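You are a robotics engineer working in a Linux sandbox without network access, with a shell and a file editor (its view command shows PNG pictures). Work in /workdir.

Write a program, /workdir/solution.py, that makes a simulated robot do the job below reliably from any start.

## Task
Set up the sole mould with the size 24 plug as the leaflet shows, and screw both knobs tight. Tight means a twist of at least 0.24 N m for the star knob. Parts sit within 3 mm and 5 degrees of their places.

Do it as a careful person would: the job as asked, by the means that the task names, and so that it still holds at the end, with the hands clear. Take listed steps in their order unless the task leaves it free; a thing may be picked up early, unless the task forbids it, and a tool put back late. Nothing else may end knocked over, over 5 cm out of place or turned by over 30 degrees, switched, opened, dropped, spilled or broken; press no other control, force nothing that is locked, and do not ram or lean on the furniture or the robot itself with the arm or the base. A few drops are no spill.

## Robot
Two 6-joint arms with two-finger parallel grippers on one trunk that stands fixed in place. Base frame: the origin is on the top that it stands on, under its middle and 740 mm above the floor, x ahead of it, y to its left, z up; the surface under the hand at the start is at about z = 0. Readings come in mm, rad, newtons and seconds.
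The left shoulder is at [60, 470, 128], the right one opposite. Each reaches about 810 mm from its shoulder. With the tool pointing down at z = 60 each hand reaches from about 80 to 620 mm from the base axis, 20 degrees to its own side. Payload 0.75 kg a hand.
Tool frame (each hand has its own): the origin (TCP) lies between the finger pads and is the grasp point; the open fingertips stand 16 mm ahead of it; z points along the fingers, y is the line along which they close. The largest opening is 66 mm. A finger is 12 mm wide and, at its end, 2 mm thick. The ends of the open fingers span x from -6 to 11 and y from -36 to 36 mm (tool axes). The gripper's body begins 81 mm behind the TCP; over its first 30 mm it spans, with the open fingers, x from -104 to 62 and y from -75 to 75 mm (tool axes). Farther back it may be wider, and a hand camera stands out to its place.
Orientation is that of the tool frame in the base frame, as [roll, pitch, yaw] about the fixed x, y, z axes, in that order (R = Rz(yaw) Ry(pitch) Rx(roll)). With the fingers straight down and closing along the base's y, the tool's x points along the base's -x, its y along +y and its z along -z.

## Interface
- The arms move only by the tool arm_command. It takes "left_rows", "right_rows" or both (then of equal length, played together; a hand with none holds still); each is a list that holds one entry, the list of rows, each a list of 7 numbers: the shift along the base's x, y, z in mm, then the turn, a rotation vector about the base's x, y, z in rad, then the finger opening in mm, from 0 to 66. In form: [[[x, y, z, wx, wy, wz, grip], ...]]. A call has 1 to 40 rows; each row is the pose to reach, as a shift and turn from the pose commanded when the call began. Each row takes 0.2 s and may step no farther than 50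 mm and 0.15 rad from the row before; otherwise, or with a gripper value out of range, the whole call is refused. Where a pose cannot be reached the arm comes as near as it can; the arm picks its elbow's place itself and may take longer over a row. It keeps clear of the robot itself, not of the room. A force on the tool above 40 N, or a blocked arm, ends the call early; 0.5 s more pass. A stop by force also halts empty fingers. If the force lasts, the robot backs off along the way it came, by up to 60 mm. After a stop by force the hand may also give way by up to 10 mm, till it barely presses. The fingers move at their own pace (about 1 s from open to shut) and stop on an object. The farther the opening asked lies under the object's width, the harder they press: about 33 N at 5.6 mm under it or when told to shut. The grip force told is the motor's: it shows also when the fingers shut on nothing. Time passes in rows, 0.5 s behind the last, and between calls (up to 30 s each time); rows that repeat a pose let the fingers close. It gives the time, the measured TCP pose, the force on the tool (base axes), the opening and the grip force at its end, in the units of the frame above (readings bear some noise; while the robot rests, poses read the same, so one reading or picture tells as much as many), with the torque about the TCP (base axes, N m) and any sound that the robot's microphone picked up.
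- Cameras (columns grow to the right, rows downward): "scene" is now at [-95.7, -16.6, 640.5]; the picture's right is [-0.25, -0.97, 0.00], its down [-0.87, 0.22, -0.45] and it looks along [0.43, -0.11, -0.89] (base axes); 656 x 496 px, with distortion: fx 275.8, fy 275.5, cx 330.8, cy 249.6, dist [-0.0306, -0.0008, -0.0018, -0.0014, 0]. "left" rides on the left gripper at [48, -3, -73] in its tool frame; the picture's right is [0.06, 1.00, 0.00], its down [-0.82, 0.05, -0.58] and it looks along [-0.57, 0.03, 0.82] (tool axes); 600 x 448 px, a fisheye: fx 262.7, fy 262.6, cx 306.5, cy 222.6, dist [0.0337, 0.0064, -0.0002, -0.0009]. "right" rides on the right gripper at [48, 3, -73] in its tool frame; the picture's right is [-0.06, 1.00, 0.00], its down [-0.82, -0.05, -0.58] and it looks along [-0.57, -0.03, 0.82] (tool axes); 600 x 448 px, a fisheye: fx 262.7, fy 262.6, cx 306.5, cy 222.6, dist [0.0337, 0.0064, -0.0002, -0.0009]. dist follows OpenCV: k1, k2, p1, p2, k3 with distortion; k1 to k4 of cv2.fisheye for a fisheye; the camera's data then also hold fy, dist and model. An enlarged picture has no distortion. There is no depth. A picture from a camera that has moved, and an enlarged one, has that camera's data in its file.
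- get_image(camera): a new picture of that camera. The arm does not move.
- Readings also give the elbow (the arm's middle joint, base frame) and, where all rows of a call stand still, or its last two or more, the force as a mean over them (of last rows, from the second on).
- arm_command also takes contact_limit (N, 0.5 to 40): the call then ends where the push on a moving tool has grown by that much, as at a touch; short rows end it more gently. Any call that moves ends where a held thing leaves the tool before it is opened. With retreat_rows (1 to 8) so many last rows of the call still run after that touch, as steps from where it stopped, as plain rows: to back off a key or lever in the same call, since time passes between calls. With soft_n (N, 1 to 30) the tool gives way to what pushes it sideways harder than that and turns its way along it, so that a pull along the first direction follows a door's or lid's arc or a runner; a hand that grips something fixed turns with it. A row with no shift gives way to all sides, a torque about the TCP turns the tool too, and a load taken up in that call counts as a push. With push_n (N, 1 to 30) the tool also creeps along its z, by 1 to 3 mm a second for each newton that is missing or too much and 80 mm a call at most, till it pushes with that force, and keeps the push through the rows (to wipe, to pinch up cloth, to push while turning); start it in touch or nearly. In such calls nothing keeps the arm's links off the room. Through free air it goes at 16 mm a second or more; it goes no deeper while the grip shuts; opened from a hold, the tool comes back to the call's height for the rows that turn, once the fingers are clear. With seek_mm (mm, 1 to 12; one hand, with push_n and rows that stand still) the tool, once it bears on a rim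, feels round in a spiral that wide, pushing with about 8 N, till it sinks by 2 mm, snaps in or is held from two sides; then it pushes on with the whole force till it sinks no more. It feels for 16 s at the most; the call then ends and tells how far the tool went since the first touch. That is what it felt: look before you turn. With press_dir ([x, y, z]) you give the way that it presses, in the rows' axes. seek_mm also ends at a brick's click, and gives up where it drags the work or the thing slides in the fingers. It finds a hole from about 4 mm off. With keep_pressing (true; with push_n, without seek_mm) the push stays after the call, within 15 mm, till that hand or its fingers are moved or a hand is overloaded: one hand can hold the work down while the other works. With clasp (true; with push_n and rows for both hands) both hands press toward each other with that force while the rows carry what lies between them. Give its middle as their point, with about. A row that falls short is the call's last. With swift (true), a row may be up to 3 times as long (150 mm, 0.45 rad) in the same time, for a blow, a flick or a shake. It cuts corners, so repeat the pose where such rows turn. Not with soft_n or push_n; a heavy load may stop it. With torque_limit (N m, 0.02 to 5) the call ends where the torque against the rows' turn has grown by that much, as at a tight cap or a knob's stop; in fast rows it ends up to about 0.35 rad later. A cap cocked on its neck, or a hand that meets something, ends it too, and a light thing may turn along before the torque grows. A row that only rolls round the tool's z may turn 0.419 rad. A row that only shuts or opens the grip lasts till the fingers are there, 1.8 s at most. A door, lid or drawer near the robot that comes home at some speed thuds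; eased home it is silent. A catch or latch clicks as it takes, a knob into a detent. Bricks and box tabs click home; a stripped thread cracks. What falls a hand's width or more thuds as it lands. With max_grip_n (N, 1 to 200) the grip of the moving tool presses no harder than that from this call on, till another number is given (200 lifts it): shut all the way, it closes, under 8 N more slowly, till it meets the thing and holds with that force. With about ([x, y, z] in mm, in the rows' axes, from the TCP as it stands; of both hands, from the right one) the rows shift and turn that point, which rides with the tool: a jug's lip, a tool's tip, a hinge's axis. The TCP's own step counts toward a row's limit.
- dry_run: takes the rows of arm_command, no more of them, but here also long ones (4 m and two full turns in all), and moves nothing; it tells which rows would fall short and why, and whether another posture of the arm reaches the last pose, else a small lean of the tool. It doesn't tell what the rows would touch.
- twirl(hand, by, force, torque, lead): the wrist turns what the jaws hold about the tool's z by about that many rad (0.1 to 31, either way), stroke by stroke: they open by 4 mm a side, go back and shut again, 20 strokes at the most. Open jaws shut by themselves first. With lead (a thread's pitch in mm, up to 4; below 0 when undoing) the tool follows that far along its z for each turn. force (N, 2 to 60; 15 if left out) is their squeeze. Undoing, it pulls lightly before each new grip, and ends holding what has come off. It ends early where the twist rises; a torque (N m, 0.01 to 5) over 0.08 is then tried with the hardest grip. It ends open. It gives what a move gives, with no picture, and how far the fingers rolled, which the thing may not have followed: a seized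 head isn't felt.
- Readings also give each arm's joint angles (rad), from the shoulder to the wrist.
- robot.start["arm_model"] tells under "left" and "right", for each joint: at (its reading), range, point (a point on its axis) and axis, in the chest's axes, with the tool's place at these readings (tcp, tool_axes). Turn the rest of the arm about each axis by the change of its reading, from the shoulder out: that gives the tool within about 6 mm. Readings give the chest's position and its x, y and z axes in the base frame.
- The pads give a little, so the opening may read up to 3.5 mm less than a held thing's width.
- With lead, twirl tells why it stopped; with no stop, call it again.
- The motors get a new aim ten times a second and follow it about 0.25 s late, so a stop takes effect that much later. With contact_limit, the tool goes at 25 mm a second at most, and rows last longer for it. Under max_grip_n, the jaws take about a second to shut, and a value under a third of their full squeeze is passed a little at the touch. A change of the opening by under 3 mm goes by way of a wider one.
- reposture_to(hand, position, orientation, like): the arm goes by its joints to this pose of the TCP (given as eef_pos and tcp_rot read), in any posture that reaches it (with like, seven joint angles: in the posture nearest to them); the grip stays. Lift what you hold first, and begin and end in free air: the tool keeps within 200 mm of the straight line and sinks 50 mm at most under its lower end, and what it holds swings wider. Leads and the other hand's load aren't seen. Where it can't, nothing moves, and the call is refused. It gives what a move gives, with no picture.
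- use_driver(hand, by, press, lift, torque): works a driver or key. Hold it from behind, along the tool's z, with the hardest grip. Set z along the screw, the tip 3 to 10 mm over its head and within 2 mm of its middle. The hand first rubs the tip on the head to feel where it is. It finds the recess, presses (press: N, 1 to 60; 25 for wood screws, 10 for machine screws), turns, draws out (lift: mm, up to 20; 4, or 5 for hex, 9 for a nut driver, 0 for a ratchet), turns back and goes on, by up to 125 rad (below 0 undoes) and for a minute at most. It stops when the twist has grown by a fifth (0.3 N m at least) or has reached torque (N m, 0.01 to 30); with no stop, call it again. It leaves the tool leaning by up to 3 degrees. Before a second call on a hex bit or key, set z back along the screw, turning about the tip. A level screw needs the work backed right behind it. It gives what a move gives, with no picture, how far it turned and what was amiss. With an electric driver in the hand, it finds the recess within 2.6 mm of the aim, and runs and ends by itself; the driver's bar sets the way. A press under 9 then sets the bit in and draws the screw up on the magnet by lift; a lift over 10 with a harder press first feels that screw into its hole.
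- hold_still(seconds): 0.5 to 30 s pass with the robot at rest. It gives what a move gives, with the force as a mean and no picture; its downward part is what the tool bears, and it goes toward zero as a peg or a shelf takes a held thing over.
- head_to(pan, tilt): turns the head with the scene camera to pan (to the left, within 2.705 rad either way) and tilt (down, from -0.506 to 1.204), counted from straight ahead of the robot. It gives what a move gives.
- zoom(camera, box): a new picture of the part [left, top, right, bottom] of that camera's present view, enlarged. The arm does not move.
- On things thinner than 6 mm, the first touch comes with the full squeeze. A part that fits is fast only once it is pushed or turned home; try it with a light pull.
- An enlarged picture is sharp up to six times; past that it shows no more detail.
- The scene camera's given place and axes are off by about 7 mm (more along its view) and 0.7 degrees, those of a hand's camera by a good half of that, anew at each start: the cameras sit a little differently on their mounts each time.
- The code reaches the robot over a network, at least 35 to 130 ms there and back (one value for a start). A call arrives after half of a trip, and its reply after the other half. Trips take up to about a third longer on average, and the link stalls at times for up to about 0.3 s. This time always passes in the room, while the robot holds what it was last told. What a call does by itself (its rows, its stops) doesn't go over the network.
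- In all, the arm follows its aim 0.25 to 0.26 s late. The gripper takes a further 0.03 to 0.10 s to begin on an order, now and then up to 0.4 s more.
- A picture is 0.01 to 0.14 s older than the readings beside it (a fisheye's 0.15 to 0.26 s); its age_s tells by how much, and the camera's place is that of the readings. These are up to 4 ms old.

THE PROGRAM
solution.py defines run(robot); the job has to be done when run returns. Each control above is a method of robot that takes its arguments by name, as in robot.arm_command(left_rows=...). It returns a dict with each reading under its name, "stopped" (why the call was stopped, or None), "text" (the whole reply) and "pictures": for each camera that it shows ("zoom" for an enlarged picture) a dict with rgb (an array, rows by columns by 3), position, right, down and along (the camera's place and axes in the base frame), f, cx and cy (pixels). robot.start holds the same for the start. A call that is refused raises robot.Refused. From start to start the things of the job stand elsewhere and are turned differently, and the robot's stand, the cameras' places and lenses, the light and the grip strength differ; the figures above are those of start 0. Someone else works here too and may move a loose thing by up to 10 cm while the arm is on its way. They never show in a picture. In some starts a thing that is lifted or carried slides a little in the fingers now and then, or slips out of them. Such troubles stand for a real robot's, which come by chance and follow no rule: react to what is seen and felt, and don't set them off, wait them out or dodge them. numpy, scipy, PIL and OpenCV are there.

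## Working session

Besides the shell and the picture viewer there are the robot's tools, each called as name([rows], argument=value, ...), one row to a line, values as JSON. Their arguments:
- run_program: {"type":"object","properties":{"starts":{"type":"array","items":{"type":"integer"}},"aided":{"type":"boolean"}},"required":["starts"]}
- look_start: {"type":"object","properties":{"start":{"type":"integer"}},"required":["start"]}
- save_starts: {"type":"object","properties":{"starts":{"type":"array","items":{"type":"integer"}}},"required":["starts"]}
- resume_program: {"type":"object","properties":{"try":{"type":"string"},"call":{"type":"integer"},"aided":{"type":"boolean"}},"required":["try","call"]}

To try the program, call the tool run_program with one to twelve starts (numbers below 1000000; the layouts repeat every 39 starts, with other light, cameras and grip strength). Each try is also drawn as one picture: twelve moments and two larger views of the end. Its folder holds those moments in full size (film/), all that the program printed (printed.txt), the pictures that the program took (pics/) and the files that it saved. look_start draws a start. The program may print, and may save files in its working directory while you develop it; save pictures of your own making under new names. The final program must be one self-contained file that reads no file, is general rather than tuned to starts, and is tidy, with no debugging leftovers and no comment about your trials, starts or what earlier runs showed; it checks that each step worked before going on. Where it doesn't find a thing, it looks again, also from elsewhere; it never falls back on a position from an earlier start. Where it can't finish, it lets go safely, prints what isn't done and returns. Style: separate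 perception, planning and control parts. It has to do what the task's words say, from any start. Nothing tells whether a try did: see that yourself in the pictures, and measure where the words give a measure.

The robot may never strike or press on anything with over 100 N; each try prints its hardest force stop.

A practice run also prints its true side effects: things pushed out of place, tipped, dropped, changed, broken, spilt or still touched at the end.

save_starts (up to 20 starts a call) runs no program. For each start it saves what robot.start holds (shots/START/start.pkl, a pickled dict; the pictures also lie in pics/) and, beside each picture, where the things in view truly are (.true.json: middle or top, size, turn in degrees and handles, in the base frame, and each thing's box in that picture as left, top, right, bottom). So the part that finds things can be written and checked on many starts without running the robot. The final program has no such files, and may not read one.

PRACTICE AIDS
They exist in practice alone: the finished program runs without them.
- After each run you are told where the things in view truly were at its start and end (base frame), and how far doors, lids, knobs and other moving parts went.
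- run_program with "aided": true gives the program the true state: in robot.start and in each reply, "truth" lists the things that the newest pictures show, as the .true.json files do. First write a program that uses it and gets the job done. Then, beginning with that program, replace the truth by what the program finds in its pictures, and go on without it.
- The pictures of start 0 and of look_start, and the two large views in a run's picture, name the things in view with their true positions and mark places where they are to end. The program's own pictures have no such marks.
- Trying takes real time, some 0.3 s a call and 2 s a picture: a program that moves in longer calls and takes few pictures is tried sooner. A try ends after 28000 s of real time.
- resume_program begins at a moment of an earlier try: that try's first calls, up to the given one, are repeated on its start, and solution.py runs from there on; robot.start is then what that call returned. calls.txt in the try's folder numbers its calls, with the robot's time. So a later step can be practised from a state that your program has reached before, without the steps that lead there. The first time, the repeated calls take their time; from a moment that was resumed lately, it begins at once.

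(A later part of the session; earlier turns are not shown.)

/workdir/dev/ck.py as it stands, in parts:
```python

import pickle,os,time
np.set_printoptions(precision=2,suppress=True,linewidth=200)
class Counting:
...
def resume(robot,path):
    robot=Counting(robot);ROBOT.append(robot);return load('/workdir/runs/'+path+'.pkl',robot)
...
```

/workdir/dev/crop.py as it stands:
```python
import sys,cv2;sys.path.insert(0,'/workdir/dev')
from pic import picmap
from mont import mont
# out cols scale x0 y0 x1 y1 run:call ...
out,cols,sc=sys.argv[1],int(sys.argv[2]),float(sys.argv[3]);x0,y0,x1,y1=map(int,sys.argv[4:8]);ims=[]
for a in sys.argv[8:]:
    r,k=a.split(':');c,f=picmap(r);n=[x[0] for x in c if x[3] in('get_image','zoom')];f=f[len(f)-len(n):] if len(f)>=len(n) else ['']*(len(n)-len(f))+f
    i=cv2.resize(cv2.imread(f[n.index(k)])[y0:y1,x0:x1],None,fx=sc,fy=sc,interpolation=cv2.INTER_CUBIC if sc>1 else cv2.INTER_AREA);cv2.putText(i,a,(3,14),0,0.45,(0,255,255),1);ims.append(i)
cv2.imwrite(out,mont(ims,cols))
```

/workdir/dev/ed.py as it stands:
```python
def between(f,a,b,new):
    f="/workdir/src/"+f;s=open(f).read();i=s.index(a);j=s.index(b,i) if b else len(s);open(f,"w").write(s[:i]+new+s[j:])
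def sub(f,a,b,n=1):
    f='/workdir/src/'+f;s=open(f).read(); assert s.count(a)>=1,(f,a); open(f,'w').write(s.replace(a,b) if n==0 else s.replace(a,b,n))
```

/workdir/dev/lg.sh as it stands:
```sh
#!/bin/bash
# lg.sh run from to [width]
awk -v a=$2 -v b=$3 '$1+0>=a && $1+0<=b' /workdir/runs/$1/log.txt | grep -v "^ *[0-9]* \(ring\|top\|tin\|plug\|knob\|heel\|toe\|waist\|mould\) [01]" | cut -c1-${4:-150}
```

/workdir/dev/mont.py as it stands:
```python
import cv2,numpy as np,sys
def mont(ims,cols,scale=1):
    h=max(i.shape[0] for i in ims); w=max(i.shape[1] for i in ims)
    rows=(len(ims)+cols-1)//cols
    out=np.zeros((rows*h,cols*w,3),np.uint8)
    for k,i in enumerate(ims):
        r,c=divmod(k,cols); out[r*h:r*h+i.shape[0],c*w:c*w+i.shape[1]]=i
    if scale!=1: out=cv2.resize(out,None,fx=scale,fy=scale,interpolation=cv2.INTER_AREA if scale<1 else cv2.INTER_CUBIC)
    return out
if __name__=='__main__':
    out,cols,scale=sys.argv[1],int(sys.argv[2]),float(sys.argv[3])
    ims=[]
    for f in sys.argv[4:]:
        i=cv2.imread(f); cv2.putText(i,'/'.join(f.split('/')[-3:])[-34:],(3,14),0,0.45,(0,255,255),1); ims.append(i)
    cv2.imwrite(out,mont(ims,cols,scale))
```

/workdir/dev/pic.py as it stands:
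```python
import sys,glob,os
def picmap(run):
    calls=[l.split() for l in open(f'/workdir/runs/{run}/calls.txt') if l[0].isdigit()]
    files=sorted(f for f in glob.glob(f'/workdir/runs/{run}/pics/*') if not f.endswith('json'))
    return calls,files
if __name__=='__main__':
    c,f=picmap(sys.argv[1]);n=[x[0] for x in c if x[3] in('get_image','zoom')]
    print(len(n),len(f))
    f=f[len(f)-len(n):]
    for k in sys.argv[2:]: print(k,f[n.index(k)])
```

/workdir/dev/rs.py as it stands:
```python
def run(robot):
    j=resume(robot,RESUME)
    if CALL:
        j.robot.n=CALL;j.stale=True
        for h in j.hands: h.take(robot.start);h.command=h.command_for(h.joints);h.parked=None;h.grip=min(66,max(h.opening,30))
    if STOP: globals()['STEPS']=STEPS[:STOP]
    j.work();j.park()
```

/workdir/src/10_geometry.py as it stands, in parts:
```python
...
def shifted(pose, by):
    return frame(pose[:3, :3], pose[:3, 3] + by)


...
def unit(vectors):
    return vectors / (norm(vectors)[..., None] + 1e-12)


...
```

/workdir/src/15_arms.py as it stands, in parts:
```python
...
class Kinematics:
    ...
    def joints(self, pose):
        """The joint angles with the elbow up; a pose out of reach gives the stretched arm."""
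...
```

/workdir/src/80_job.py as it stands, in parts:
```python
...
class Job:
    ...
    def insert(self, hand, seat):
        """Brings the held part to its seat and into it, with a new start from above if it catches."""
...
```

run_program(starts=[21,22,23,25,26,27,28,29,30,31,32,33], aided=true)

```text
start 21: the program ran to its end; ended at 1030 s after 847 calls; force stops 0; side effects: none; picture: runs/048_start21/film.png
truly, at the start (base frame, mm): heel insert middle [225.0, 38.0, 8.0], turned -80.0 degrees; waist insert middle [260.0, 110.0, 8.0], turned 106.0 degrees; toe insert middle [193.0, 289.0, 8.0], turned 35.0 degrees; size plug middle [315.0, -286.0, 8.0], turned 2.0 degrees; ring plate middle [435.0, 198.0, 7.0], turned -103.0 degrees; top plate middle [405.0, -349.0, 22.0], turned 91.0 degrees; star knob middle [261.0, -236.0, 14.0], turned -149.0 degrees; star knob middle [243.0, -540.0, 14.0], turned -42.0 degrees; mould leaflet middle [626.0, -5.0, 133.0], turned -89.0 degrees; size plug middle [255.0, -380.0, 8.0], turned -90.0 degrees; size plug middle [310.0, -410.0, 8.0], turned -90.0 degrees
truly, at the end (base frame, mm): heel insert middle [364.0, -16.0, 26.0], turned -90.0 degrees; waist insert middle [363.0, -61.0, 26.0], turned -90.0 degrees; toe insert middle [365.0, -114.0, 26.0], turned -90.0 degrees; size plug middle [363.0, -60.0, 26.0], turned -92.0 degrees; ring plate middle [365.0, -70.0, 33.0], turned -90.0 degrees; top plate middle [365.0, -69.0, 59.0], turned -90.0 degrees; star knob middle [402.0, -156.0, 62.0], turned 132.0 degrees; star knob middle [328.0, 16.0, 62.0], turned -136.0 degrees; size plug middle [310.0, -410.0, 8.0], turned -90.0 degrees; size plug middle [255.0, -380.0, 8.0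], turned -90.0 degrees
 117 Setback: the toe insert is not where it was
 151 Setback: the left arm was stopped: stopped in row 6 (left hand): the held thing left the tool; the commanded p

start 22: the program ran to its end; ended at 1278 s after 997 calls; force stops 0; side effects: none; picture: runs/048_start22/film.png
truly, at the start (base frame, mm): heel insert middle [179.0, 55.0, 8.0], turned 3.0 degrees; waist insert middle [301.0, 284.0, 8.0], turned -30.0 degrees; toe insert middle [178.0, 275.0, 8.0], turned -149.0 degrees; size plug middle [319.0, -238.0, 8.0], turned 124.0 degrees; ring plate middle [516.0, 275.0, 7.0], turned 151.0 degrees; top plate middle [456.0, -485.0, 22.0], turned -65.0 degrees; star knob middle [206.0, -23.0, 14.0], turned -93.0 degrees; star knob middle [194.0, -364.0, 14.0], turned -51.0 degrees; mould leaflet middle [596.0, -117.0, 133.0], turned -95.0 degrees; size plug middle [255.0, -380.0, 8.0], turned -90.0 degrees
truly, at the end (base frame, mm): ring plate middle [365.0, -70.0, 33.0], turned -90.0 degrees; top plate middle [364.0, -71.0, 59.0], turned -90.0 degrees; star knob middle [402.0, -156.0, 62.0], turned -167.0 degrees; star knob middle [328.0, 16.0, 62.0], turned -138.0 degrees; size plug middle [310.0, -410.0, 8.0], turned -90.0 degrees; size plug middle [255.0, -380.0, 8.0], turned -90.0 degrees
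 118 Setback: the toe insert is not where it was
 274 Setback: the right arm was stopped: stopped in row 7 (right hand): the held thing left the tool; the commanded
 687 Setback: the top plate does not sit in its place

start 23: the program ran to its end; ended at 1001 s after 776 calls; force stops 0; side effects: none; picture: runs/048_start23/film.png
truly, at the start (base frame, mm): heel insert middle [50.0, 268.0, 8.0], turned -42.0 degrees; waist insert middle [147.0, -78.0, 8.0], turned 66.0 degrees; toe insert middle [107.0, 104.0, 8.0], turned 171.0 degrees; size plug middle [114.0, -155.0, 8.0], turned 46.0 degrees; ring plate middle [403.0, 276.0, 7.0], turned -168.0 degrees; top plate middle [405.0, -364.0, 22.0], turned 172.0 degrees; star knob middle [302.0, -471.0, 14.0], turned 71.0 degrees; star knob middle [191.0, -323.0, 14.0], turned -139.0 degrees; mould leaflet middle [544.0, -58.0, 133.0], turned -82.0 degrees; size plug middle [205.0, -380.0, 8.0], turned -90.0 degrees; size plug middle [260.0, -410.0, 8.0], turned -90.0 degrees
truly, at the end (base frame, mm): heel insert middle [314.0, -16.0, 26.0], turned -90.0 degrees; waist insert middle [313.0, -61.0, 26.0], turned -90.0 degrees; toe insert middle [314.0, -114.0, 26.0], turned -90.0 degrees; size plug middle [313.0, -60.0, 26.0], turned -97.0 degrees; ring plate middle [315.0, -69.0, 33.0], turned -90.0 degrees; top plate middle [315.0, -69.0, 59.0], turned -90.0 degrees; star knob middle [278.0, 16.0, 62.0], turned -46.0 degrees; star knob middle [352.0, -156.0, 62.0], turned -168.0 degrees; size plug middle [260.0, -410.0, 8.0], turned -90.0 degrees; size plug middle [205.0, -380.0, 8.0], turned -90.0 degrees; sealed wax tin middle [595.0, -470.0, 30.0], turned -78.0 degrees
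 462 Setback: the top plate does not sit in its place
 492 Setback: the star knob is not where it was

start 25: the program ran to its end; ended at 1151 s after 926 calls; force stops 0; side effects: none; picture: runs/048_start25/film.png
truly, at the start (base frame, mm): heel insert middle [471.0, -80.0, 8.0], turned 71.0 degrees; waist insert middle [112.0, 255.0, 8.0], turned -27.0 degrees; toe insert middle [352.0, 324.0, 8.0], turned -141.0 degrees; size plug middle [176.0, -141.0, 8.0], turned 134.0 degrees; ring plate middle [532.0, 271.0, 7.0], turned 145.0 degrees; top plate middle [452.0, -412.0, 22.0], turned -163.0 degrees; star knob middle [132.0, -71.0, 14.0], turned -169.0 degrees; star knob middle [219.0, -65.0, 14.0], turned 10.0 degrees; mould leaflet middle [634.0, -70.0, 133.0], turned -90.0 degrees; size plug middle [255.0, -380.0, 8.0], turned -90.0 degrees; size plug middle [310.0, -410.0, 8.0], turned -90.0 degrees
truly, at the end (base frame, mm): ring plate middle [365.0, -70.0, 33.0], turned -90.0 degrees; top plate middle [365.0, -69.0, 59.0], turned -90.0 degrees; star knob middle [328.0, 16.0, 62.0], turned 73.0 degrees; star knob middle [402.0, -156.0, 62.0], turned 71.0 degrees; size plug middle [310.0, -410.0, 8.0], turned -90.0 degrees; size plug middle [255.0, -380.0, 8.0], turned -90.0 degrees; sealed wax tin middle [645.0, -470.0, 30.0], turned -78.0 degrees
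  37 Setback: the heel insert is not where it was
  91 Setback: the left arm was stopped: stopped in row 7 (left hand): the held thing left the tool; the commanded p
 570 Setback: the star knob has slipped

start 26: the program ran to its end; ended at 1029 s after 851 calls; force stops 0; side effects: none; picture: runs/048_start26/film.png
truly, at the start (base frame, mm): heel insert middle [139.0, -190.0, 8.0], turned -116.0 degrees; waist insert middle [212.0, 336.0, 8.0], turned -14.0 degrees; toe insert middle [94.0, 275.0, 8.0], turned -139.0 degrees; size plug middle [90.0, -350.0, 8.0], turned 147.0 degrees; ring plate middle [399.0, 345.0, 7.0], turned 88.0 degrees; top plate middle [404.0, -385.0, 22.0], turned -76.0 degrees; star knob middle [386.0, -204.0, 14.0], turned -4.0 degrees; star knob middle [257.0, -438.0, 14.0], turned 53.0 degrees; mould leaflet middle [578.0, -14.0, 133.0], turned -91.0 degrees; size plug middle [205.0, -330.0, 8.0], turned -90.0 degrees; size plug middle [260.0, -360.0, 8.0], turned -90.0 degrees
truly, at the end (base frame, mm): ring plate middle [315.0, -20.0, 33.0], turned -90.0 degrees; top plate middle [315.0, -19.0, 59.0], turned -90.0 degrees; star knob middle [352.0, -106.0, 62.0], turned -109.0 degrees; star knob middle [278.0, 66.0, 62.0], turned -48.0 degrees; size plug middle [260.0, -360.0, 8.0], turned -90.0 degrees; size plug middle [205.0, -330.0, 8.0], turned -90.0 degrees; sealed wax tin middle [595.0, -420.0, 30.0], turned -78.0 degrees
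 498 Setback: the top plate does not sit in its place

start 27: the program ran to its end; ended at 1117 s after 900 calls; force stops 0; side effects: none; picture: runs/048_start27/film.png
truly, at the start (base frame, mm): heel insert middle [235.0, 161.0, 8.0], turned 35.0 degrees; waist insert middle [122.0, 208.0, 8.0], turned 174.0 degrees; toe insert middle [230.0, 280.0, 8.0], turned 18.0 degrees; size plug middle [501.0, -289.0, 8.0], turned -75.0 degrees; ring plate middle [374.0, 296.0, 7.0], turned 91.0 degrees; top plate middle [348.0, -376.0, 22.0], turned 87.0 degrees; star knob middle [264.0, -525.0, 14.0], turned 45.0 degrees; star knob middle [204.0, -52.0, 14.0], turned 87.0 degrees; mould leaflet middle [548.0, -44.0, 133.0], turned -88.0 degrees; size plug middle [205.0, -380.0, 8.0], turned -90.0 degrees; size plug middle [260.0, -410.0, 8.0], turned -90.0 degrees
truly, at the end (base frame, mm): ring plate middle [315.0, -70.0, 33.0], turned -90.0 degrees; top plate middle [315.0, -69.0, 59.0], turned -90.0 degrees; star knob middle [352.0, -156.0, 62.0], turned 13.0 degrees; star knob middle [278.0, 16.0, 62.0], turned 72.0 degrees; size plug middle [260.0, -410.0, 8.0], turned -90.0 degrees; size plug middle [205.0, -380.0, 8.0], turned -90.0 degrees; sealed wax tin middle [595.0, -470.0, 30.0], turned -78.0 degrees
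  40 Setback: the heel insert is not where it was
 488 Setback: the right arm was stopped: stopped in row 7 (right hand): the held thing left the tool; the commanded

start 28: the program ran to its end; ended at 220 s after 180 calls; force stops 0; side effects: none; picture: runs/048_start28/film.png
truly, at the start (base frame, mm): heel insert middle [95.0, -70.0, 8.0], turned 54.0 degrees; waist insert middle [166.0, 161.0, 8.0], turned -37.0 degrees; toe insert middle [126.0, 336.0, 8.0], turned -137.0 degrees; size plug middle [360.0, -227.0, 8.0], turned -167.0 degrees; ring plate middle [424.0, 251.0, 7.0], turned 22.0 degrees; top plate middle [370.0, -403.0, 22.0], turned 84.0 degrees; star knob middle [169.0, -254.0, 14.0], turned -82.0 degrees; star knob middle [39.0, -290.0, 14.0], turned -84.0 degrees; mould leaflet middle [563.0, -73.0, 133.0], turned -87.0 degrees; size plug middle [205.0, -380.0, 8.0], turned -90.0 degrees; size plug middle [260.0, -410.0, 8.0], turned -90.0 degrees
truly, at the end (base frame, mm): heel insert middle [315.0, -16.0, 26.0], turned -90.0 degrees; waist insert middle [166.0, 161.0, 8.0], turned -37.0 degrees; toe insert middle [126.0, 336.0, 8.0], turned -137.0 degrees; size plug middle [360.0, -227.0, 8.0], turned -167.0 degrees; ring plate middle [424.0, 251.0, 7.0], turned 22.0 degrees; top plate middle [370.0, -403.0, 22.0], turned 84.0 degrees; star knob middle [169.0, -254.0, 14.0], turned -82.0 degrees; star knob middle [39.0, -290.0, 14.0], turned -84.0 degrees; size plug middle [260.0, -410.0, 8.0], turned -90.0 degrees; size plug middle [205.0, -380.0, 8.0], turned -90.0 degrees; sealed wax tin middle [595.0, -470.0, 30.0], turned -78.0 degrees
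  95 Setback: the toe insert is out of reach
 112 Setback: the toe insert is out of reach
 129 Setback: the toe insert is out of reach
 146 Setback: the toe insert is out of reach
 163 Setback: the toe insert is out of reach
 180 Setback: the toe insert is out of reach
 180 Not done: toe insert, waist insert, size 24 plug, ring plate, top plate, star knob, star knob

start 29: the program ran to its end; ended at 1010 s after 812 calls; force stops 0; side effects: none; picture: runs/048_start29/film.png
truly, at the start (base frame, mm): heel insert middle [479.0, -70.0, 8.0], turned 158.0 degrees; waist insert middle [349.0, 129.0, 8.0], turned -78.0 degrees; toe insert middle [150.0, 125.0, 8.0], turned 146.0 degrees; size plug middle [177.0, -418.0, 8.0], turned -72.0 degrees; ring plate middle [429.0, 271.0, 7.0], turned -174.0 degrees; top plate middle [441.0, -390.0, 22.0], turned -91.0 degrees; star knob middle [234.0, -232.0, 14.0], turned 109.0 degrees; star knob middle [473.0, -203.0, 14.0], turned 42.0 degrees; size plug middle [255.0, -380.0, 8.0], turned -90.0 degrees; mould leaflet middle [634.0, -70.0, 133.0], turned -90.0 degrees; size plug middle [310.0, -410.0, 8.0], turned -90.0 degrees
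truly, at the end (base frame, mm): heel insert middle [365.0, -16.0, 26.0], turned -91.0 degrees; waist insert middle [383.0, 81.0, 27.0], turned 10.0 degrees; toe insert middle [364.0, -114.0, 26.0], turned -90.0 degrees; size plug middle [361.0, -59.0, 26.0], turned -91.0 degrees; ring plate middle [365.0, -70.0, 33.0], turned -90.0 degrees; top plate middle [365.0, -69.0, 59.0], turned -90.0 degrees; star knob middle [402.0, -156.0, 62.0], turned 71.0 degrees; star knob middle [328.0, 16.0, 62.0], turned -45.0 degrees; size plug middle [310.0, -410.0, 8.0], turned -90.0 degrees; size plug middle [255.0, -380.0, 8.0], turned -90.0 degrees; sealed wax tin middle [645.0, -470.0, 30.0], turned -78.0 degrees
 189 Setback: the left arm was stopped: stopped in row 9 (left hand): the held thing left the tool; the commanded p
 243 Setback: the right arm was stopped: stopped in row 12 (right hand): the held thing left the tool; the commande

start 30: the program ran to its end; ended at 881 s after 722 calls; force stops 0; side effects: none; picture: runs/048_start30/film.png
truly, at the start (base frame, mm): heel insert middle [190.0, 122.0, 8.0], turned -132.0 degrees; waist insert middle [192.0, -53.0, 8.0], turned -161.0 degrees; toe insert middle [330.0, 266.0, 8.0], turned -124.0 degrees; size plug middle [265.0, -235.0, 8.0], turned -98.0 degrees; ring plate middle [540.0, 271.0, 7.0], turned 28.0 degrees; top plate middle [407.0, -477.0, 22.0], turned -99.0 degrees; star knob middle [159.0, -234.0, 14.0], turned -45.0 degrees; star knob middle [310.0, -318.0, 14.0], turned -64.0 degrees; mould leaflet middle [571.0, -88.0, 133.0], turned -100.0 degrees; size plug middle [255.0, -380.0, 8.0], turned -90.0 degrees; size plug middle [310.0, -410.0, 8.0], turned -90.0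 degrees
truly, at the end (base frame, mm): heel insert middle [364.0, -16.0, 26.0], turned -90.0 degrees; waist insert middle [363.0, -60.0, 26.0], turned -90.0 degrees; toe insert middle [364.0, -114.0, 26.0], turned -90.0 degrees; size plug middle [363.0, -59.0, 26.0], turned -90.0 degrees; ring plate middle [365.0, -70.0, 33.0], turned -90.0 degrees; top plate middle [365.0, -69.0, 59.0], turned -90.0 degrees; star knob middle [402.0, -156.0, 62.0], turned -169.0 degrees; star knob middle [328.0, 16.0, 62.0], turned -169.0 degrees; size plug middle [310.0, -410.0, 8.0], turned -90.0 degrees; size plug middle [255.0, -380.0, 8.0], turned -90.0 degrees
 297 Setback: the left arm was stopped: stopped in row 16 (left hand): the held thing left the tool; the commanded

start 31: the program ran to its end; ended at 331 s after 320 calls; force stops 2, the hardest at 47 N; side effects: none; picture: runs/048_start31/film.png
truly, at the start (base frame, mm): heel insert middle [294.0, 129.0, 8.0], turned -64.0 degrees; waist insert middle [443.0, 130.0, 8.0], turned 139.0 degrees; toe insert middle [240.0, 351.0, 8.0], turned -161.0 degrees; size plug middle [295.0, -330.0, 8.0], turned -14.0 degrees; ring plate middle [443.0, 319.0, 7.0], turned -173.0 degrees; top plate middle [428.0, -326.0, 22.0], turned -76.0 degrees; star knob middle [162.0, -37.0, 14.0], turned -10.0 degrees; star knob middle [179.0, -305.0, 14.0], turned 151.0 degrees; mould leaflet middle [628.0, -67.0, 133.0], turned -90.0 degrees; size plug middle [255.0, -380.0, 8.0], turned -90.0 degrees
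truly, at the end (base frame, mm): heel insert middle [365.0, -15.0, 26.0], turned -90.0 degrees; waist insert middle [443.0, 130.0, 8.0], turned 139.0 degrees; toe insert middle [378.0, 543.0, 8.0], turned 18.0 degrees; size plug middle [295.0, -330.0, 8.0], turned -14.0 degrees; ring plate middle [473.0, 435.0, 7.0], turned 151.0 degrees; top plate middle [428.0, -326.0, 22.0], turned -76.0 degrees; star knob middle [162.0, -37.0, 14.0], turned -10.0 degrees; star knob middle [179.0, -305.0, 14.0], turned 151.0 degrees; size plug middle [310.0, -410.0, 8.0], turned -90.0 degrees; size plug middle [255.0, -380.0, 8.0], turned -90.0 degrees; sealed wax tin middle [645.0, -470.0, 30.0], turned -78.0 degrees
 109 Setback: the left arm was stopped: stopped in row 7 (left hand): the held thing left the tool; the commanded p
 150 Setback: the fingers do not get down to the toe insert
 196 Setback: the left arm was stopped: stopped in row 4 (left hand): the force on the tool passed its limit at 47 
 243 Setback: the left arm was stopped: stopped in row 15 (left hand): the force on the tool passed its limit at 45
 303 Setback: the fingers do not get down to the toe insert
 320 Setback: the toe insert is out of reach
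 320 Not done: toe insert, waist insert, size 24 plug, ring plate, top plate, star knob, star knob

start 32: the program ran to its end; ended at 184 s after 126 calls; force stops 0; side effects: none; picture: runs/048_start32/film.png
truly, at the start (base frame, mm): heel insert middle [348.0, 159.0, 8.0], turned 51.0 degrees; waist insert middle [129.0, -149.0, 8.0], turned 12.0 degrees; toe insert middle [69.0, 287.0, 8.0], turned 89.0 degrees; size plug middle [9.0, -264.0, 8.0], turned 11.0 degrees; ring plate middle [404.0, 349.0, 7.0], turned -155.0 degrees; top plate middle [342.0, -417.0, 22.0], turned -100.0 degrees; star knob middle [294.0, -206.0, 14.0], turned -26.0 degrees; star knob middle [224.0, -272.0, 14.0], turned -128.0 degrees; sealed wax tin middle [545.0, -420.0, 30.0], turned -78.0 degrees; size plug middle [210.0, -360.0, 8.0], turned -90.0 degrees; size plug middle [155.0, -330.0, 8.0], turned -90.0 degrees; mould leaflet middle [534.0, -20.0, 133.0], turned -90.0 degrees
truly, at the end (base frame, mm): heel insert middle [329.0, 70.0, 34.0], turned -27.0 degrees; waist insert middle [129.0, -149.0, 8.0], turned 12.0 degrees; toe insert middle [69.0, 287.0, 8.0], turned 89.0 degrees; size plug middle [9.0, -264.0, 8.0], turned 11.0 degrees; ring plate middle [404.0, 349.0, 7.0], turned -155.0 degrees; top plate middle [342.0, -417.0, 22.0], turned -100.0 degrees; star knob middle [294.0, -206.0, 14.0], turned -26.0 degrees; star knob middle [224.0, -272.0, 14.0], turned -128.0 degrees; size plug middle [210.0, -360.0, 8.0], turned -90.0 degrees; size plug middle [155.0, -330.0, 8.0], turned -90.0 degrees; sealed wax tin middle [545.0, -420.0, 30.0], turned -78.0 degrees
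  52 Setback: the left arm was stopped: stopped in row 17 (left hand): the held thing left the tool; the commanded 
  70 Setback: the heel insert is out of reach
  84 Setback: the heel insert is out of reach
  98 Setback: the heel insert is out of reach
 112 Setback: the heel insert is out of reach
 126 Setback: the heel insert is out of reach
 126 Not done: heel insert, toe insert, waist insert, size 24 plug, ring plate, top plate, star knob, star knob

start 33: the program ran to its end; ended at 988 s after 770 calls; force stops 0; side effects: none; picture: runs/048_start33/film.png
truly, at the start (base frame, mm): heel insert middle [293.0, 133.0, 8.0], turned -2.0 degrees; waist insert middle [235.0, -90.0, 8.0], turned -163.0 degrees; toe insert middle [187.0, 249.0, 8.0], turned 45.0 degrees; size plug middle [284.0, -243.0, 8.0], turned 11.0 degrees; ring plate middle [520.0, 305.0, 7.0], turned 76.0 degrees; top plate middle [459.0, -439.0, 22.0], turned 68.0 degrees; star knob middle [484.0, 27.0, 14.0], turned -106.0 degrees; star knob middle [463.0, -70.0, 14.0], turned 34.0 degrees; mould leaflet middle [634.0, -70.0, 133.0], turned -90.0 degrees; size plug middle [255.0, -380.0, 8.0], turned -90.0 degrees
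truly, at the end (base frame, mm): heel insert middle [364.0, -17.0, 26.0], turned -91.0 degrees; waist insert middle [363.0, -61.0, 26.0], turned -90.0 degrees; toe insert middle [365.0, -114.0, 26.0], turned -90.0 degrees; size plug middle [363.0, -60.0, 26.0], turned -93.0 degrees; ring plate middle [365.0, -70.0, 33.0], turned -90.0 degrees; top plate middle [365.0, -69.0, 59.0], turned -90.0 degrees; star knob middle [328.0, 16.0, 62.0], turned 134.0 degrees; star knob middle [402.0, -156.0, 62.0], turned -48.0 degrees; size plug middle [310.0, -410.0, 8.0], turned -90.0 degrees; size plug middle [255.0, -380.0, 8.0], turned -90.0 degrees
```

```bash
cd /workdir; ls -la --time-style=full-iso runs | tail -22 | cut -c30-100; ps aux --sort=-%cpu | head -5 | cut -c1-200
```

```text
6 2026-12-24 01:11:30.769407777 +0000 039_start19
6 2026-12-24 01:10:31.353410445 +0000 039_start20
6 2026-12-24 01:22:09.947197916 +0000 040_start16
6 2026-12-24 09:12:13.760112470 +0000 041_start16
6 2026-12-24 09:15:57.948102402 +0000 042_start13
6 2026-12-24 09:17:09.016099211 +0000 043_start13
6 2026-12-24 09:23:42.552081538 +0000 044_start16
6 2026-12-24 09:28:21.120069027 +0000 045_start16
6 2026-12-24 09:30:50.484062320 +0000 046_start16
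6 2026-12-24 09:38:44.808041018 +0000 047_start14
6 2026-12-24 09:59:49.567984219 +0000 048_start21
6 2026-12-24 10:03:51.279973364 +0000 048_start22
6 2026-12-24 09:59:17.055985679 +0000 048_start23
6 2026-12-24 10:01:54.271978619 +0000 048_start25
6 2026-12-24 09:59:29.655985114 +0000 048_start26
6 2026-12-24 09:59:53.907984024 +0000 048_start27
6 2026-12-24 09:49:38.524011661 +0000 048_start28
6 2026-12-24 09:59:22.699985426 +0000 048_start29
6 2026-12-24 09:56:24.907993410 +0000 048_start30
6 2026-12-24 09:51:26.896006794 +0000 048_start31
6 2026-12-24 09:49:20.412012474 +0000 048_start32
6 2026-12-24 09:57:19.175990973 +0000 048_start33
USER       PID %CPU %MEM    VSZ   RSS TTY      STAT START   TIME COMMAND
root      5405  0.5  0.0      0     0 ?        I    Dec23   3:25 [kdamond.0]
root         1  0.4  0.3  66428 13956 ?        S<Ll Dec23   4:03 /process_api --firecracker-init --addr 0.0.0.0:2024 --max-ws-buffer-size 32768 --block-local-connections --log-vsock-port 5002 --contro
root      7999  0.0  0.0      0     0 ?        I    09:49   0:00 [kworker/1:1-events]
```

```bash
cd /workdir && ls -la runs/040_start16 | head; tail -5 runs/040_start16/log.txt | cut -c1-200; tail -3 runs/040_start16/calls.txt; grep -n "while " src/*.py | cut -c1-170
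```

```text
total 5284
drwxr-xr-x  4 agent agent    4096 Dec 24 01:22 .
drwxr-xr-x 97 agent agent    4096 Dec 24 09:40 ..
drwxr-xr-x  2 agent agent   12288 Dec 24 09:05 .link
-rw-r--r--  1 agent agent 5238016 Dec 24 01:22 ck5.pkl
-rw-r--r--  1 agent agent   16489 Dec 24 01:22 log.txt
drwxr-xr-x  2 agent agent    4096 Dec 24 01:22 pics
-rw-r--r--  1 agent agent     165 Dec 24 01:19 printed.txt
-rw-r--r--  1 agent agent  118863 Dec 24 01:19 solution.py
 379   dry: right hand would fall short: row 1, 2, 3, 4, 5, 6, 7, 8, 9, 10, 11 (row 1: joint 5, 6 at its end (1 is at the shoulder); short by 179.0 mm and 2.583 rad; another posture of the arm reaches
 380   dry: right hand would fall short: row 1, 2, 3, 4, 5, 6, 7, 8, 9, 10 (row 1: joint 5, 6 at its end (1 is at the shoulder); short by 167.0 mm and 2.566 rad; another posture of the arm reaches the
 381   dry: right hand would fall short: row 1, 2, 3, 4, 5, 6, 7, 8, 9, 10 (row 1: joint 5, 6 at its end (1 is at the shoulder); short by 166.0 mm and 2.566 rad; another posture of the arm reaches the
 382   dry: right hand would fall short: row 1, 2, 3, 4, 5, 6, 7, 8, 9, 10, 11 (row 1: joint 5, 6 at its end (1 is at the shoulder); short by 186.0 mm and 2.583 rad; another posture of the arm reaches
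 383   dry: right hand would fall short: row 1, 2, 3, 4, 5, 6, 7, 8, 9, 10, 11 (row 1: joint 5, 6 at its end (1 is at the shoulder); short by 185.0 mm and 2.583 rad; another posture of the arm reaches
src/33_search.py:100:    while best.max() > 0.15:
src/40_scene.py:128:        while tint.max() > 0.25:
src/50_plan.py:267:            while hand.arm.joints(pose)[2] < 0.45:
src/70_hand.py:223:        """Sinks to a pose while waist and wrist alone, which have little friction, shift the tool sideways."""
src/80_job.py:376:            while (not free or twists[-1] > 0.15) and hand.arm.sense * hand.command[5] < ROLL_LIMIT + 0.15 and min(twists[-2:] + [0] * (len(twists) < 2)
src/80_job.py:465:        while self.done < len(STEPS) and setbacks < 6:tail: cannot open 'runs/040_start16/calls.txt' for reading: No such file or directory
```

```bash
cd /workdir && python3 - <<'E'
import sys;sys.path.insert(0,'dev')
from ed import *
sub('50_plan.py','''            while hand.arm.joints(pose)[2] < 0.45:
                pose = shifted(pose, -5 * unit(out))
            result = hand.arm.joints(pose)
''','''            nearer = (hand.arm.joints(shifted(pose, -step * unit(out))) for step in range(0, 300, 5))
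            result = next((result for result in nearer if result[2] > 0.45), joints.copy())
''')
sub('../dev/ck.py','''            s.n+=1
''','''            s.n+=1
            signal.setitimer(signal.ITIMER_VIRTUAL,150)
            if s.n>4000: os._exit(3)
''')
sub('../dev/ck.py','import pickle,os,time\n','import pickle,os,time,signal\n')
sub('../dev/rs.py','''    j=resume(robot,RESUME)
''','''    if robot.start['time_s']<1: return
    j=resume(robot,RESUME)
''')
E
dev/lg.sh 048_start29 180 330 150 | grep -v "^ *[0-9]* {\|TRUE\|held" | head -70
```

```text
 183   at [-0.4  0.2  0.2  0.1 -0.1 -0.2]
 184   gripped 51.5 52.0 24.8
 187   settle 1 [-0.  -0.1 -0.  -0.1  0.   0. ] ring 0.95/156 mould 0.97/58
 209 aloft waist [(0.59, np.float64(0.57), array([341., -58.,  31.])), (0.51, np.float64(0.35), array([297., -83.,  23.])), (0.51, np.float64(0.34), a
 215   settle 1 [ 0.4 -0.   0.4 -0.  -0.1 -0. ] mould 0.93/269 heel 0.88/62 toe 0.96/96 ring 0.98/70 plug 0.96/20
 215   inspect waist 0.54 [ 14.6  -1.3 -19.    3.    2.9   1. ]
 215   sits waist -8.4 -4.0 [-0.1  0.3 -6.   1.1  3.9 -0.5]
 215 Done: waist insert
 215 CHECKPOINT ck3 215 249.4 real 429
 223 MOVE plug right 0.73 0.3 0.0 0.0 True [ 170. -419.   -0.] [356. -59.]
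 227   settle 1 [ 0.2  0.5  1.3  0.   0.4 -0. ] top 0.89/145 plug 0.96/32 plug 0.94/36 plug 0.95/37
 231   settle 1 [-0.4 -0.1 -0.7  0.1 -0.   0. ] top 0.76/101 plug 0.79/123 plug 0.94/41 plug 0.96/37
 237   at [ 0.8  0.7 -0.8  0.2 -0.1  0. ]
 238   gripped 16.6 17.8 25.2
 241   settle 1 [0.2 0.1 0.1 0.  0.1 0. ] top 0.89/70 plug 0.89/20 plug 0.96/25
 264   rests plug [(1.72, 1.6, -30), (1.66, 1.6, 149), (1.65, 1.6, 148), (1.58, 0.0, 38), (1.52, 3.1, -144)]
 264   face 0.24223392
 270   settle 1 [-0.6 -0.   0.2 -0.  -0.1  0. ] mould 0.90/130 toe 0.92/19 top 1.00/63 knob 0.97/62 plug 0.95/23 plug 0.94/43
 270   rests plug [(1.73, 1.6, 148), (1.72, 1.6, 148), (1.72, 1.6, -32), (1.45, 0.0, 103), (1.36, 3.1, -123)]
 270   face 0.9230259
 272 MOVE plug right 0.73 -0.65 1.6 0.3 False [ 292. -335.    9.] [ 303. -274.]
 276   settle 1 [ 0.1  0.2  0.3 -0.  -0.1  0. ] mould 0.76/178 heel 0.89/28 toe 0.83/45 waist 0.63/52 top 0.99/48 plug 0.96/42 plug 0.90/52 plug 0.92/
 276   refind waist 0.66 [ 0.6  0.4 -0.  -0.  -0.   0.4]
 279   settle 1 [-0.   0.1  0.   0.  -0.1 -0.1] mould 0.87/101 toe 0.87/35 waist 0.71/28 top 1.00/32 knob 0.93/17 plug 0.96/53 plug 0.91/68 plug 0.91/
 285   at [-0.6  0.3 -0.4 -0.1  0.2  0. ]
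 286   gripped 16.6 17.8 24.9
 289   settle 1 [ 0.3 -0.   0.1 -0.  -0.1  0.1] mould 0.83/144 heel 0.90/28 toe 0.84/44 waist 0.63/51 top 0.99/50 plug 0.96/42 plug 0.92/54
 289   refind waist 0.63 [ 0.4 -0.1 -0.  -0.  -0.   0.5]
 294   settle 1 [ 0.6 -0.6  0.3 -0.  -0.2 -0.1] mould 0.89/120 toe 0.97/43 waist 0.43/22 top 0.91/124 knob 0.99/51 knob 0.97/64 plug 0.96/36 plug 0.96
 299   settle 1 [ 0.2 -0.2 -0.1  0.1 -0.   0. ] mould 0.93/73 toe 0.95/16 top 0.95/90 knob 0.93/75 knob 0.87/46 plug 0.95/43 plug 0.95/41
 301     descend 3.6 [-0.3  0.2  2.9  0.   0.  -0.1] 2.0
 303     descend -0.5 [ 0.4  0.8  0.1  0.  -0.1  0. ] 3.3
 318 MOVE plug right 0.03 0 0.0 0.0 True [ 302. -271.    0.] [356. -59.]
 322   settle 1 [-0.  -0.1  0.2  0.1  0.1 -0. ] mould 0.99/124 top 0.87/111 knob 0.93/75 knob 0.95/60 plug 0.92/41 plug 0.96/41 plug 0.94/37
 326   settle 1 [-0.3 -0.1 -0.2  0.1  0.1  0.1] mould 0.99/82 top 0.98/97 knob 0.93/73 knob 0.95/67 plug 0.82/149 plug 0.94/44 plug 0.95/41
```

```bash
cd /workdir && dev/lg.sh 048_start31 95 320 150 | grep -v "^ *[0-9]* {\|TRUE\|held" | head -70; echo; dev/lg.sh 048_start32 40 72 200 | grep -v "^ *[0-9]* {\|held" | head -30; echo;  dev/lg.sh 048_start28 70 96 200 | grep -v "^ *[0-9]* {\|held" | head -30
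```

```text
  95   settle 1 [ 0.1 -0.1  0.4  0.   0.1 -0. ] ring 0.96/78 toe 0.99/145
 102   at [-1.  -0.9  0.5 -0.3 -0.1  0.2]
 103   gripped 60.8 61.5 30.7
 106   settle 1 [-0.2  0.1 -0.2  0.  -0.1 -0. ] ring 0.98/127
 129 aloft toe [(0.58, np.float64(0.57), array([ 356., -126.,   25.])), (0.47, np.float64(0.28), array([363., -37.,  24.])), (0.47, np.float64(0.38), 
 134   settle 1 [ 0.7 -0.2  0.2  0.1 -0.2 -0. ] ring 0.87/242 waist 0.95/79
 134   inspect toe 0.93 [ 12.6  11.  -11.5  -3.9  -6.2  -7. ]
 134   sits toe -11.9 -0.3 [  1.3 485.6  -5.8  -7.9  -5.8  56. ]
 136 MOVE toe left 2.13 0.45 0.0 0.0 True [368. 357.  12.] [ 367. -129.]
 140   settle 1 [-0.1 -0.4  0.4 -0.  -0.1 -0.2] ring 0.87/360 waist 0.83/18
 140   inspect toe 0.8 [ 1.  -0.  -0.6  3.6 -7.9 -0.1]
 143   settle 1 [-0.2  0.  -0.3  0.1 -0.  -0.1] ring 0.90/329
 143   inspect toe 0.83 [-0.6 -0.1 -0.4  2.7 -1.4  0.7]
 150   at [ -7.  -14.1   2.7   0.1   5.4  -5.9]
 150 Setback: the fingers do not get down to the toe insert
 153   dry: left hand would fall short: row 1, 2, 3, 4 (row 1: joint 6 at its end (1 is at the shoulder); short by 36.0 mm and 0.262 rad; another post
 154   dry: left hand would fall short: row 1, 2, 3, 4 (row 1: joint 6 at its end (1 is at the shoulder); short by 20.0 mm and 0.052 rad; another post
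 155   dry: left hand would fall short: row 1, 2, 3, 4, 5, 10 (row 1: joint 6 at its end (1 is at the shoulder); short by 32.0 mm and 0.175 rad; anoth
 156   dry: left hand would fall short: row 1, 2, 3, 4 (row 1: joint 6 at its end (1 is at the shoulder); short by 23.0 mm and 0.035 rad; another post
 157   dry: left hand would fall short: row 1, 2, 3, 4 (row 1: joint 6 at its end (1 is at the shoulder); short by 47.0 mm and 0.052 rad; another post
 158   dry: left hand would fall short: row 1, 2, 3, 4 (row 1: joint 6 at its end (1 is at the shoulder); short by 20.0 mm and 0.052 rad; another post
 159   dry: left hand would fall short: row 1, 2, 3, 4 (row 1: joint 6 at its end (1 is at the shoulder); short by 61.0 mm and 0.122 rad; another post
 160   dry: left hand would fall short: row 1, 2, 3, 4, 5, 10 (row 1: joint 6 at its end (1 is at the shoulder); short by 32.0 mm and 0.175 rad; anoth
 161   dry: left hand would fall short: row 1, 2, 3, 4, 5, 10, 11 (row 1: joint 6 at its end (1 is at the shoulder); short by 92.0 mm and 0.314 rad; a
 162   dry: left hand would fall short: row 1, 2, 3, 4 (row 1: joint 6 at its end (1 is at the shoulder); short by 61.0 mm and 0.122 rad; another post
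 163   dry: left hand would fall short: row 1, 2, 3, 4 (row 1: joint 6 at its end (1 is at the shoulder); short by 61.0 mm and 0.122 rad; another post
 164   dry: left hand would fall short: row 1, 2, 3, 4, 5, 9, 10, 11 (row 1: joint 6 at its end (1 is at the shoulder); short by 113.0 mm and 0.349 ra
 165   dry: left hand would fall short: row 1, 2, 3, 4, 5, 9, 10, 11, 12 (row 1: joint 6 at its end (1 is at the shoulder); short by 113.0 mm and 0.34
 166   dry: left hand would fall short: row 1, 2, 3, 4, 5, 6, 8, 9, 10, 11, 12, 13, 14 (row 1: joint 6 at its end (1 is at the shoulder); short by 84.
 166   ROUTE tight -30.0
 180 MOVE toe left 1.16 -0.45 0.0 0.0 True [360. 398.   0.] [ 367. -129.]
 181   dry: left hand would fall short: row 1, 2, 3, 4, 5, 6, 7, 8, 9, 10, 11, 12 (row 1: joint 6 at its end (1 is at the shoulder); short by 382.0 mm
 182   dry: left hand would fall short: row 1, 2, 3, 4, 5, 6, 7, 8, 10, 11, 12, 13, 14 (row 1: joint 6 at its end (1 is at the shoulder); short by 350
 183   dry: left hand would fall short: row 1, 2, 3, 4, 5, 6, 10, 11, 12, 13 (row 1: joint 6 at its end (1 is at the shoulder); short by 311.0 mm and 
 184   dry: left hand would fall short: row 1, 2, 3, 4, 5, 6, 7, 8, 10, 11, 12, 13, 14 (row 1: joint 6 at its end (1 is at the shoulder); short by 366
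 185   dry: left hand would fall short: row 1, 2, 3, 4, 5, 6, 7, 8, 9, 10, 11, 12, 13, 14 (row 1: joint 6 at its end (1 is at the shoulder); short by 
 186   dry: left hand would fall short: row 1, 2, 3, 4, 5, 6, 7, 8, 10, 11, 12, 13, 14 (row 1: joint 6 at its end (1 is at the shoulder); short by 350
 187   dry: left hand would fall short: row 1, 2, 3, 4, 5, 6, 9, 10, 11, 12, 13 (row 1: joint 6 at its end (1 is at the shoulder); short by 345.0 mm a
 188   dry: left hand would fall short: row 1, 2, 3, 4, 5, 6, 10, 11, 12, 13 (row 1: joint 6 at its end (1 is at the shoulder); short by 311.0 mm and 
 189   dry: left hand would fall short: row 1, 2, 3, 4, 5, 9, 10, 11, 12, 13 (row 1: joint 6 at its end (1 is at the shoulder); short by 284.0 mm and 
 190   dry: left hand would fall short: row 1, 2, 3, 4, 5, 6, 9, 10, 11, 12, 13 (row 1: joint 6 at its end (1 is at the shoulder); short by 345.0 mm a
 191   dry: left hand would fall short: row 1, 2, 3, 4, 5, 6, 9, 10, 11, 12, 13 (row 1: joint 6 at its end (1 is at the shoulder); short by 345.0 mm a
 192   dry: left hand would fall short: row 1, 2, 3, 4, 5, 10, 11, 12, 13 (row 1: joint 6 at its end (1 is at the shoulder); short by 282.0 mm and 2.1
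 193   dry: left hand would fall short: row 1, 2, 3, 4, 5, 10, 11, 12, 13 (row 1: joint 6 at its end (1 is at the shoulder); short by 282.0 mm and 2.1
 194   dry: left hand would fall short: row 1, 2, 3, 4, 5, 6, 10, 11, 12, 13 (row 1: joint 6 at its end (1 is at the shoulder); short by 297.0 mm and 
 194   ROUTE tight -30.0
 196 Setback: the left arm was stopped: stopped in row 4 (left hand): the force on the tool passed its limit at 47 N (the readings are from after the 
 201   dry: left hand would fall short: row 1, 2, 3, 4, 5, 6, 7, 8, 9, 10 (row 1: joint 4 at its end (1 is at the shoulder); short by 277.0 mm and 2.8
 202   dry: left hand would fall short: row 1, 2, 3, 4, 9, 10, 11 (row 1: joint 6 at its end (1 is at the shoulder); short by 136.0 mm and 1.693 rad; 
 203   dry: left hand would fall short: row 1, 2, 3, 9, 10, 11 (row 1: joint 6 at its end (1 is at the shoulder); short by 137.0 mm and 1.937 rad; no 
 204   dry: left hand would fall short: row 1, 2, 3, 4, 9, 10, 11 (row 1: joint 6 at its end (1 is at the shoulder); short by 132.0 mm and 1.571 rad; 
 205   dry: left hand would fall short: row 1, 2, 3, 4, 9, 10, 11 (row 1: joint 6 at its end (1 is at the shoulder); short by 137.0 mm and 1.728 rad; 
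 206   dry: left hand would fall short: row 1, 2, 3, 4, 9, 10, 11 (row 1: joint 6 at its end (1 is at the shoulder); short by 136.0 mm and 1.693 rad; 
 207   dry: left hand would fall short: row 1, 2, 3, 9, 10, 11 (row 1: joint 6 at its end (1 is at the shoulder); short by 131.0 mm and 1.937 rad; no 
 208   dry: left hand would fall short: row 1, 2, 3, 9, 10, 11 (row 1: joint 6 at its end (1 is at the shoulder); short by 137.0 mm and 1.937 rad; no 
 209   dry: left hand would fall short: row 1, 2, 3, 4, 5, 6, 7, 8, 9, 10, 11 (row 1: joint 4 at its end (1 is at the shoulder); short by 160.0 mm and
 210   dry: left hand would fall short: row 1, 2, 3, 9, 10, 11 (row 1: joint 6 at its end (1 is at the shoulder); short by 131.0 mm and 1.937 rad; no 
 211   dry: left hand would fall short: row 1, 2, 3, 9, 10, 11 (row 1: joint 6 at its end (1 is at the shoulder); short by 131.0 mm and 1.937 rad; no 
 212   dry: left hand would fall short: row 1, 2, 3, 4, 5, 6, 7, 8, 9, 10, 11, 12, 13, 14 (row 1: joint 4 at its end (1 is at the shoulder); short by 
 213   dry: left hand would fall short: row 1, 2, 3, 4, 5, 6, 7, 8, 9, 10, 11, 12, 13, 14, 15 (row 1: joint 4 at its end (1 is at the shoulder); short
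 214   dry: left hand would fall short: row 1, 2, 3, 4, 5, 6, 7, 8, 9, 10, 11, 12, 13, 14, 16, 17, 18, 19, 20, 21, 22 (row 1: joint 4 at its end (1 is
 214   ROUTE tight -29.0
 228 MOVE toe left 2.17 -0.45 0.0 0.0 True [373. 385.   0.] [ 367. -129.]
 229   dry: left hand would fall short: row 1, 2, 3 (row 1: joint 5 at its end (1 is at the shoulder); short by 124.0 mm and 1.187 rad; another postur
 230   dry: left hand would fall short: row 1, 2, 3, 4 (row 1: joint 5 at its end (1 is at the shoulder); short by 110.0 mm and 0.855 rad; another pos
 231   dry: left hand would fall short: row 1, 2, 3, 4 (row 1: joint 5 at its end (1 is at the shoulder); short by 121.0 mm and 0.803 rad; another pos
 232   dry: left hand would fall short: row 1, 2, 3, 4 (row 1: joint 5 at its end (1 is at the shoulder); short by 106.0 mm and 0.89 rad; another post
 233   dry: left hand would fall short: row 1, 2, 3, 4 (row 1: joint 5 at its end (1 is at the shoulder); short by 143.0 mm and 0.89 rad; another post
 234   dry: left hand would fall short: row 1, 2, 3, 4 (row 1: joint 5 at its end (1 is at the shoulder); short by 110.0 mm and 0.855 rad; another pos
 235   dry: left hand would fall short: row 1, 2, 3, 4 (row 1: joint 5 at its end (1 is at the shoulder); short by 146.0 mm and 0.82 rad; another post

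  40   settle 1 [-0.1 -0.1 -0.3 -0.   0.  -0. ] ring 0.99/265 heel 0.96/152
  46   at [-0.4  0.1 -0.2  0.1  0.1  0.1]
  47   gripped 47.4 48.8 20.1
  50   settle 1 [-0.3 -0.1 -0.  -0.   0.1 -0. ] ring 0.99/234
  50     TRUE heel  [342. 157.  62.] mine-true [-1.9  7.8  0. ] yaw 51.0 51.3
  70 Setback: the heel insert is out of reach

  73   settle 1 [ 0.2 -0.1  0.  -0.  -0.  -0. ] ring 0.96/22 mould 0.91/201
  73     TRUE heel  [314. -18.  37.] mine-true [-5.4  3.4  0.1] yaw -90.0 -89.7
  73   hover [-0.4 -0.1  0.2  0.   0.1  0.2] [ 3.  2. -3. -2.  3.  1.]
  78   settle 1 [-0.1 -0.1  0.1  0.   0.  -0.1] mould 0.85/165
  78     TRUE heel  [314. -18.  28.] mine-true [-6.   3.3 -0.7] yaw -90.0 -89.8
  78   rim 7.8 low 1.1 high 2.0 [-1.1 -0.2  1.6  0.2  0.9  0. ] -0.7
  81   down [ 0.1  0.8  0.4 -0.4  0.1 -0.1] 0.6
  85   settle 1 [ 0.1 -0.1  0.2 -0.  -0.  -0. ] ring 0.97/81 mould 0.87/346
  85   inspect heel 0.96 [ 0.1 -0.4 -0.3  0.1  0.4 -0.1]
  85   sits heel -0.5 -0.1 [ 0.1  0.4 -0.3  0.1  0.4 -0.3]
  85 Done: heel insert
  85 CHECKPOINT ck1 85 107.2 real 220
  95 Setback: the toe insert is out of reach
```

```bash
cd /workdir && export OMP_NUM_THREADS=1 OPENBLAS_NUM_THREADS=1; for s in 29:190:216 31:110:150 32:53:70 28:86:95; do IFS=: read a b c <<<$s; echo -n "$a: "; awk -v b=$b -v c=$c '($4=="get_image"||$4=="zoom") && $1>=b && $1<=c {printf "%s%s ", $1, substr($4,1,1)}' runs/048_start$a/calls.txt; echo; done
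```

```text
29: 196g 197z 198z 199z 200z 201z 202z 203z 204z 205z 206z 207z 208z 209z 215g 
31: 116g 117z 118z 119z 120z 121z 122z 123z 124z 125z 126z 127z 128z 129z 134g 140g 143g 
32: 59g 60z 61z 62z 63z 64z 65z 66z 67z 68z 69z 70z 
28: 91g 
```

```bash
cd /workdir && export OMP_NUM_THREADS=1 OPENBLAS_NUM_THREADS=1; python3 dev/crop.py /tmp/a.png 3 0.75 0 0 2000 2000 048_start29:196 048_start29:209 048_start29:215 048_start31:116 048_start31:134 048_start31:143 048_start32:59 048_start32:62 048_start28:91
```

```text
(no output)
```

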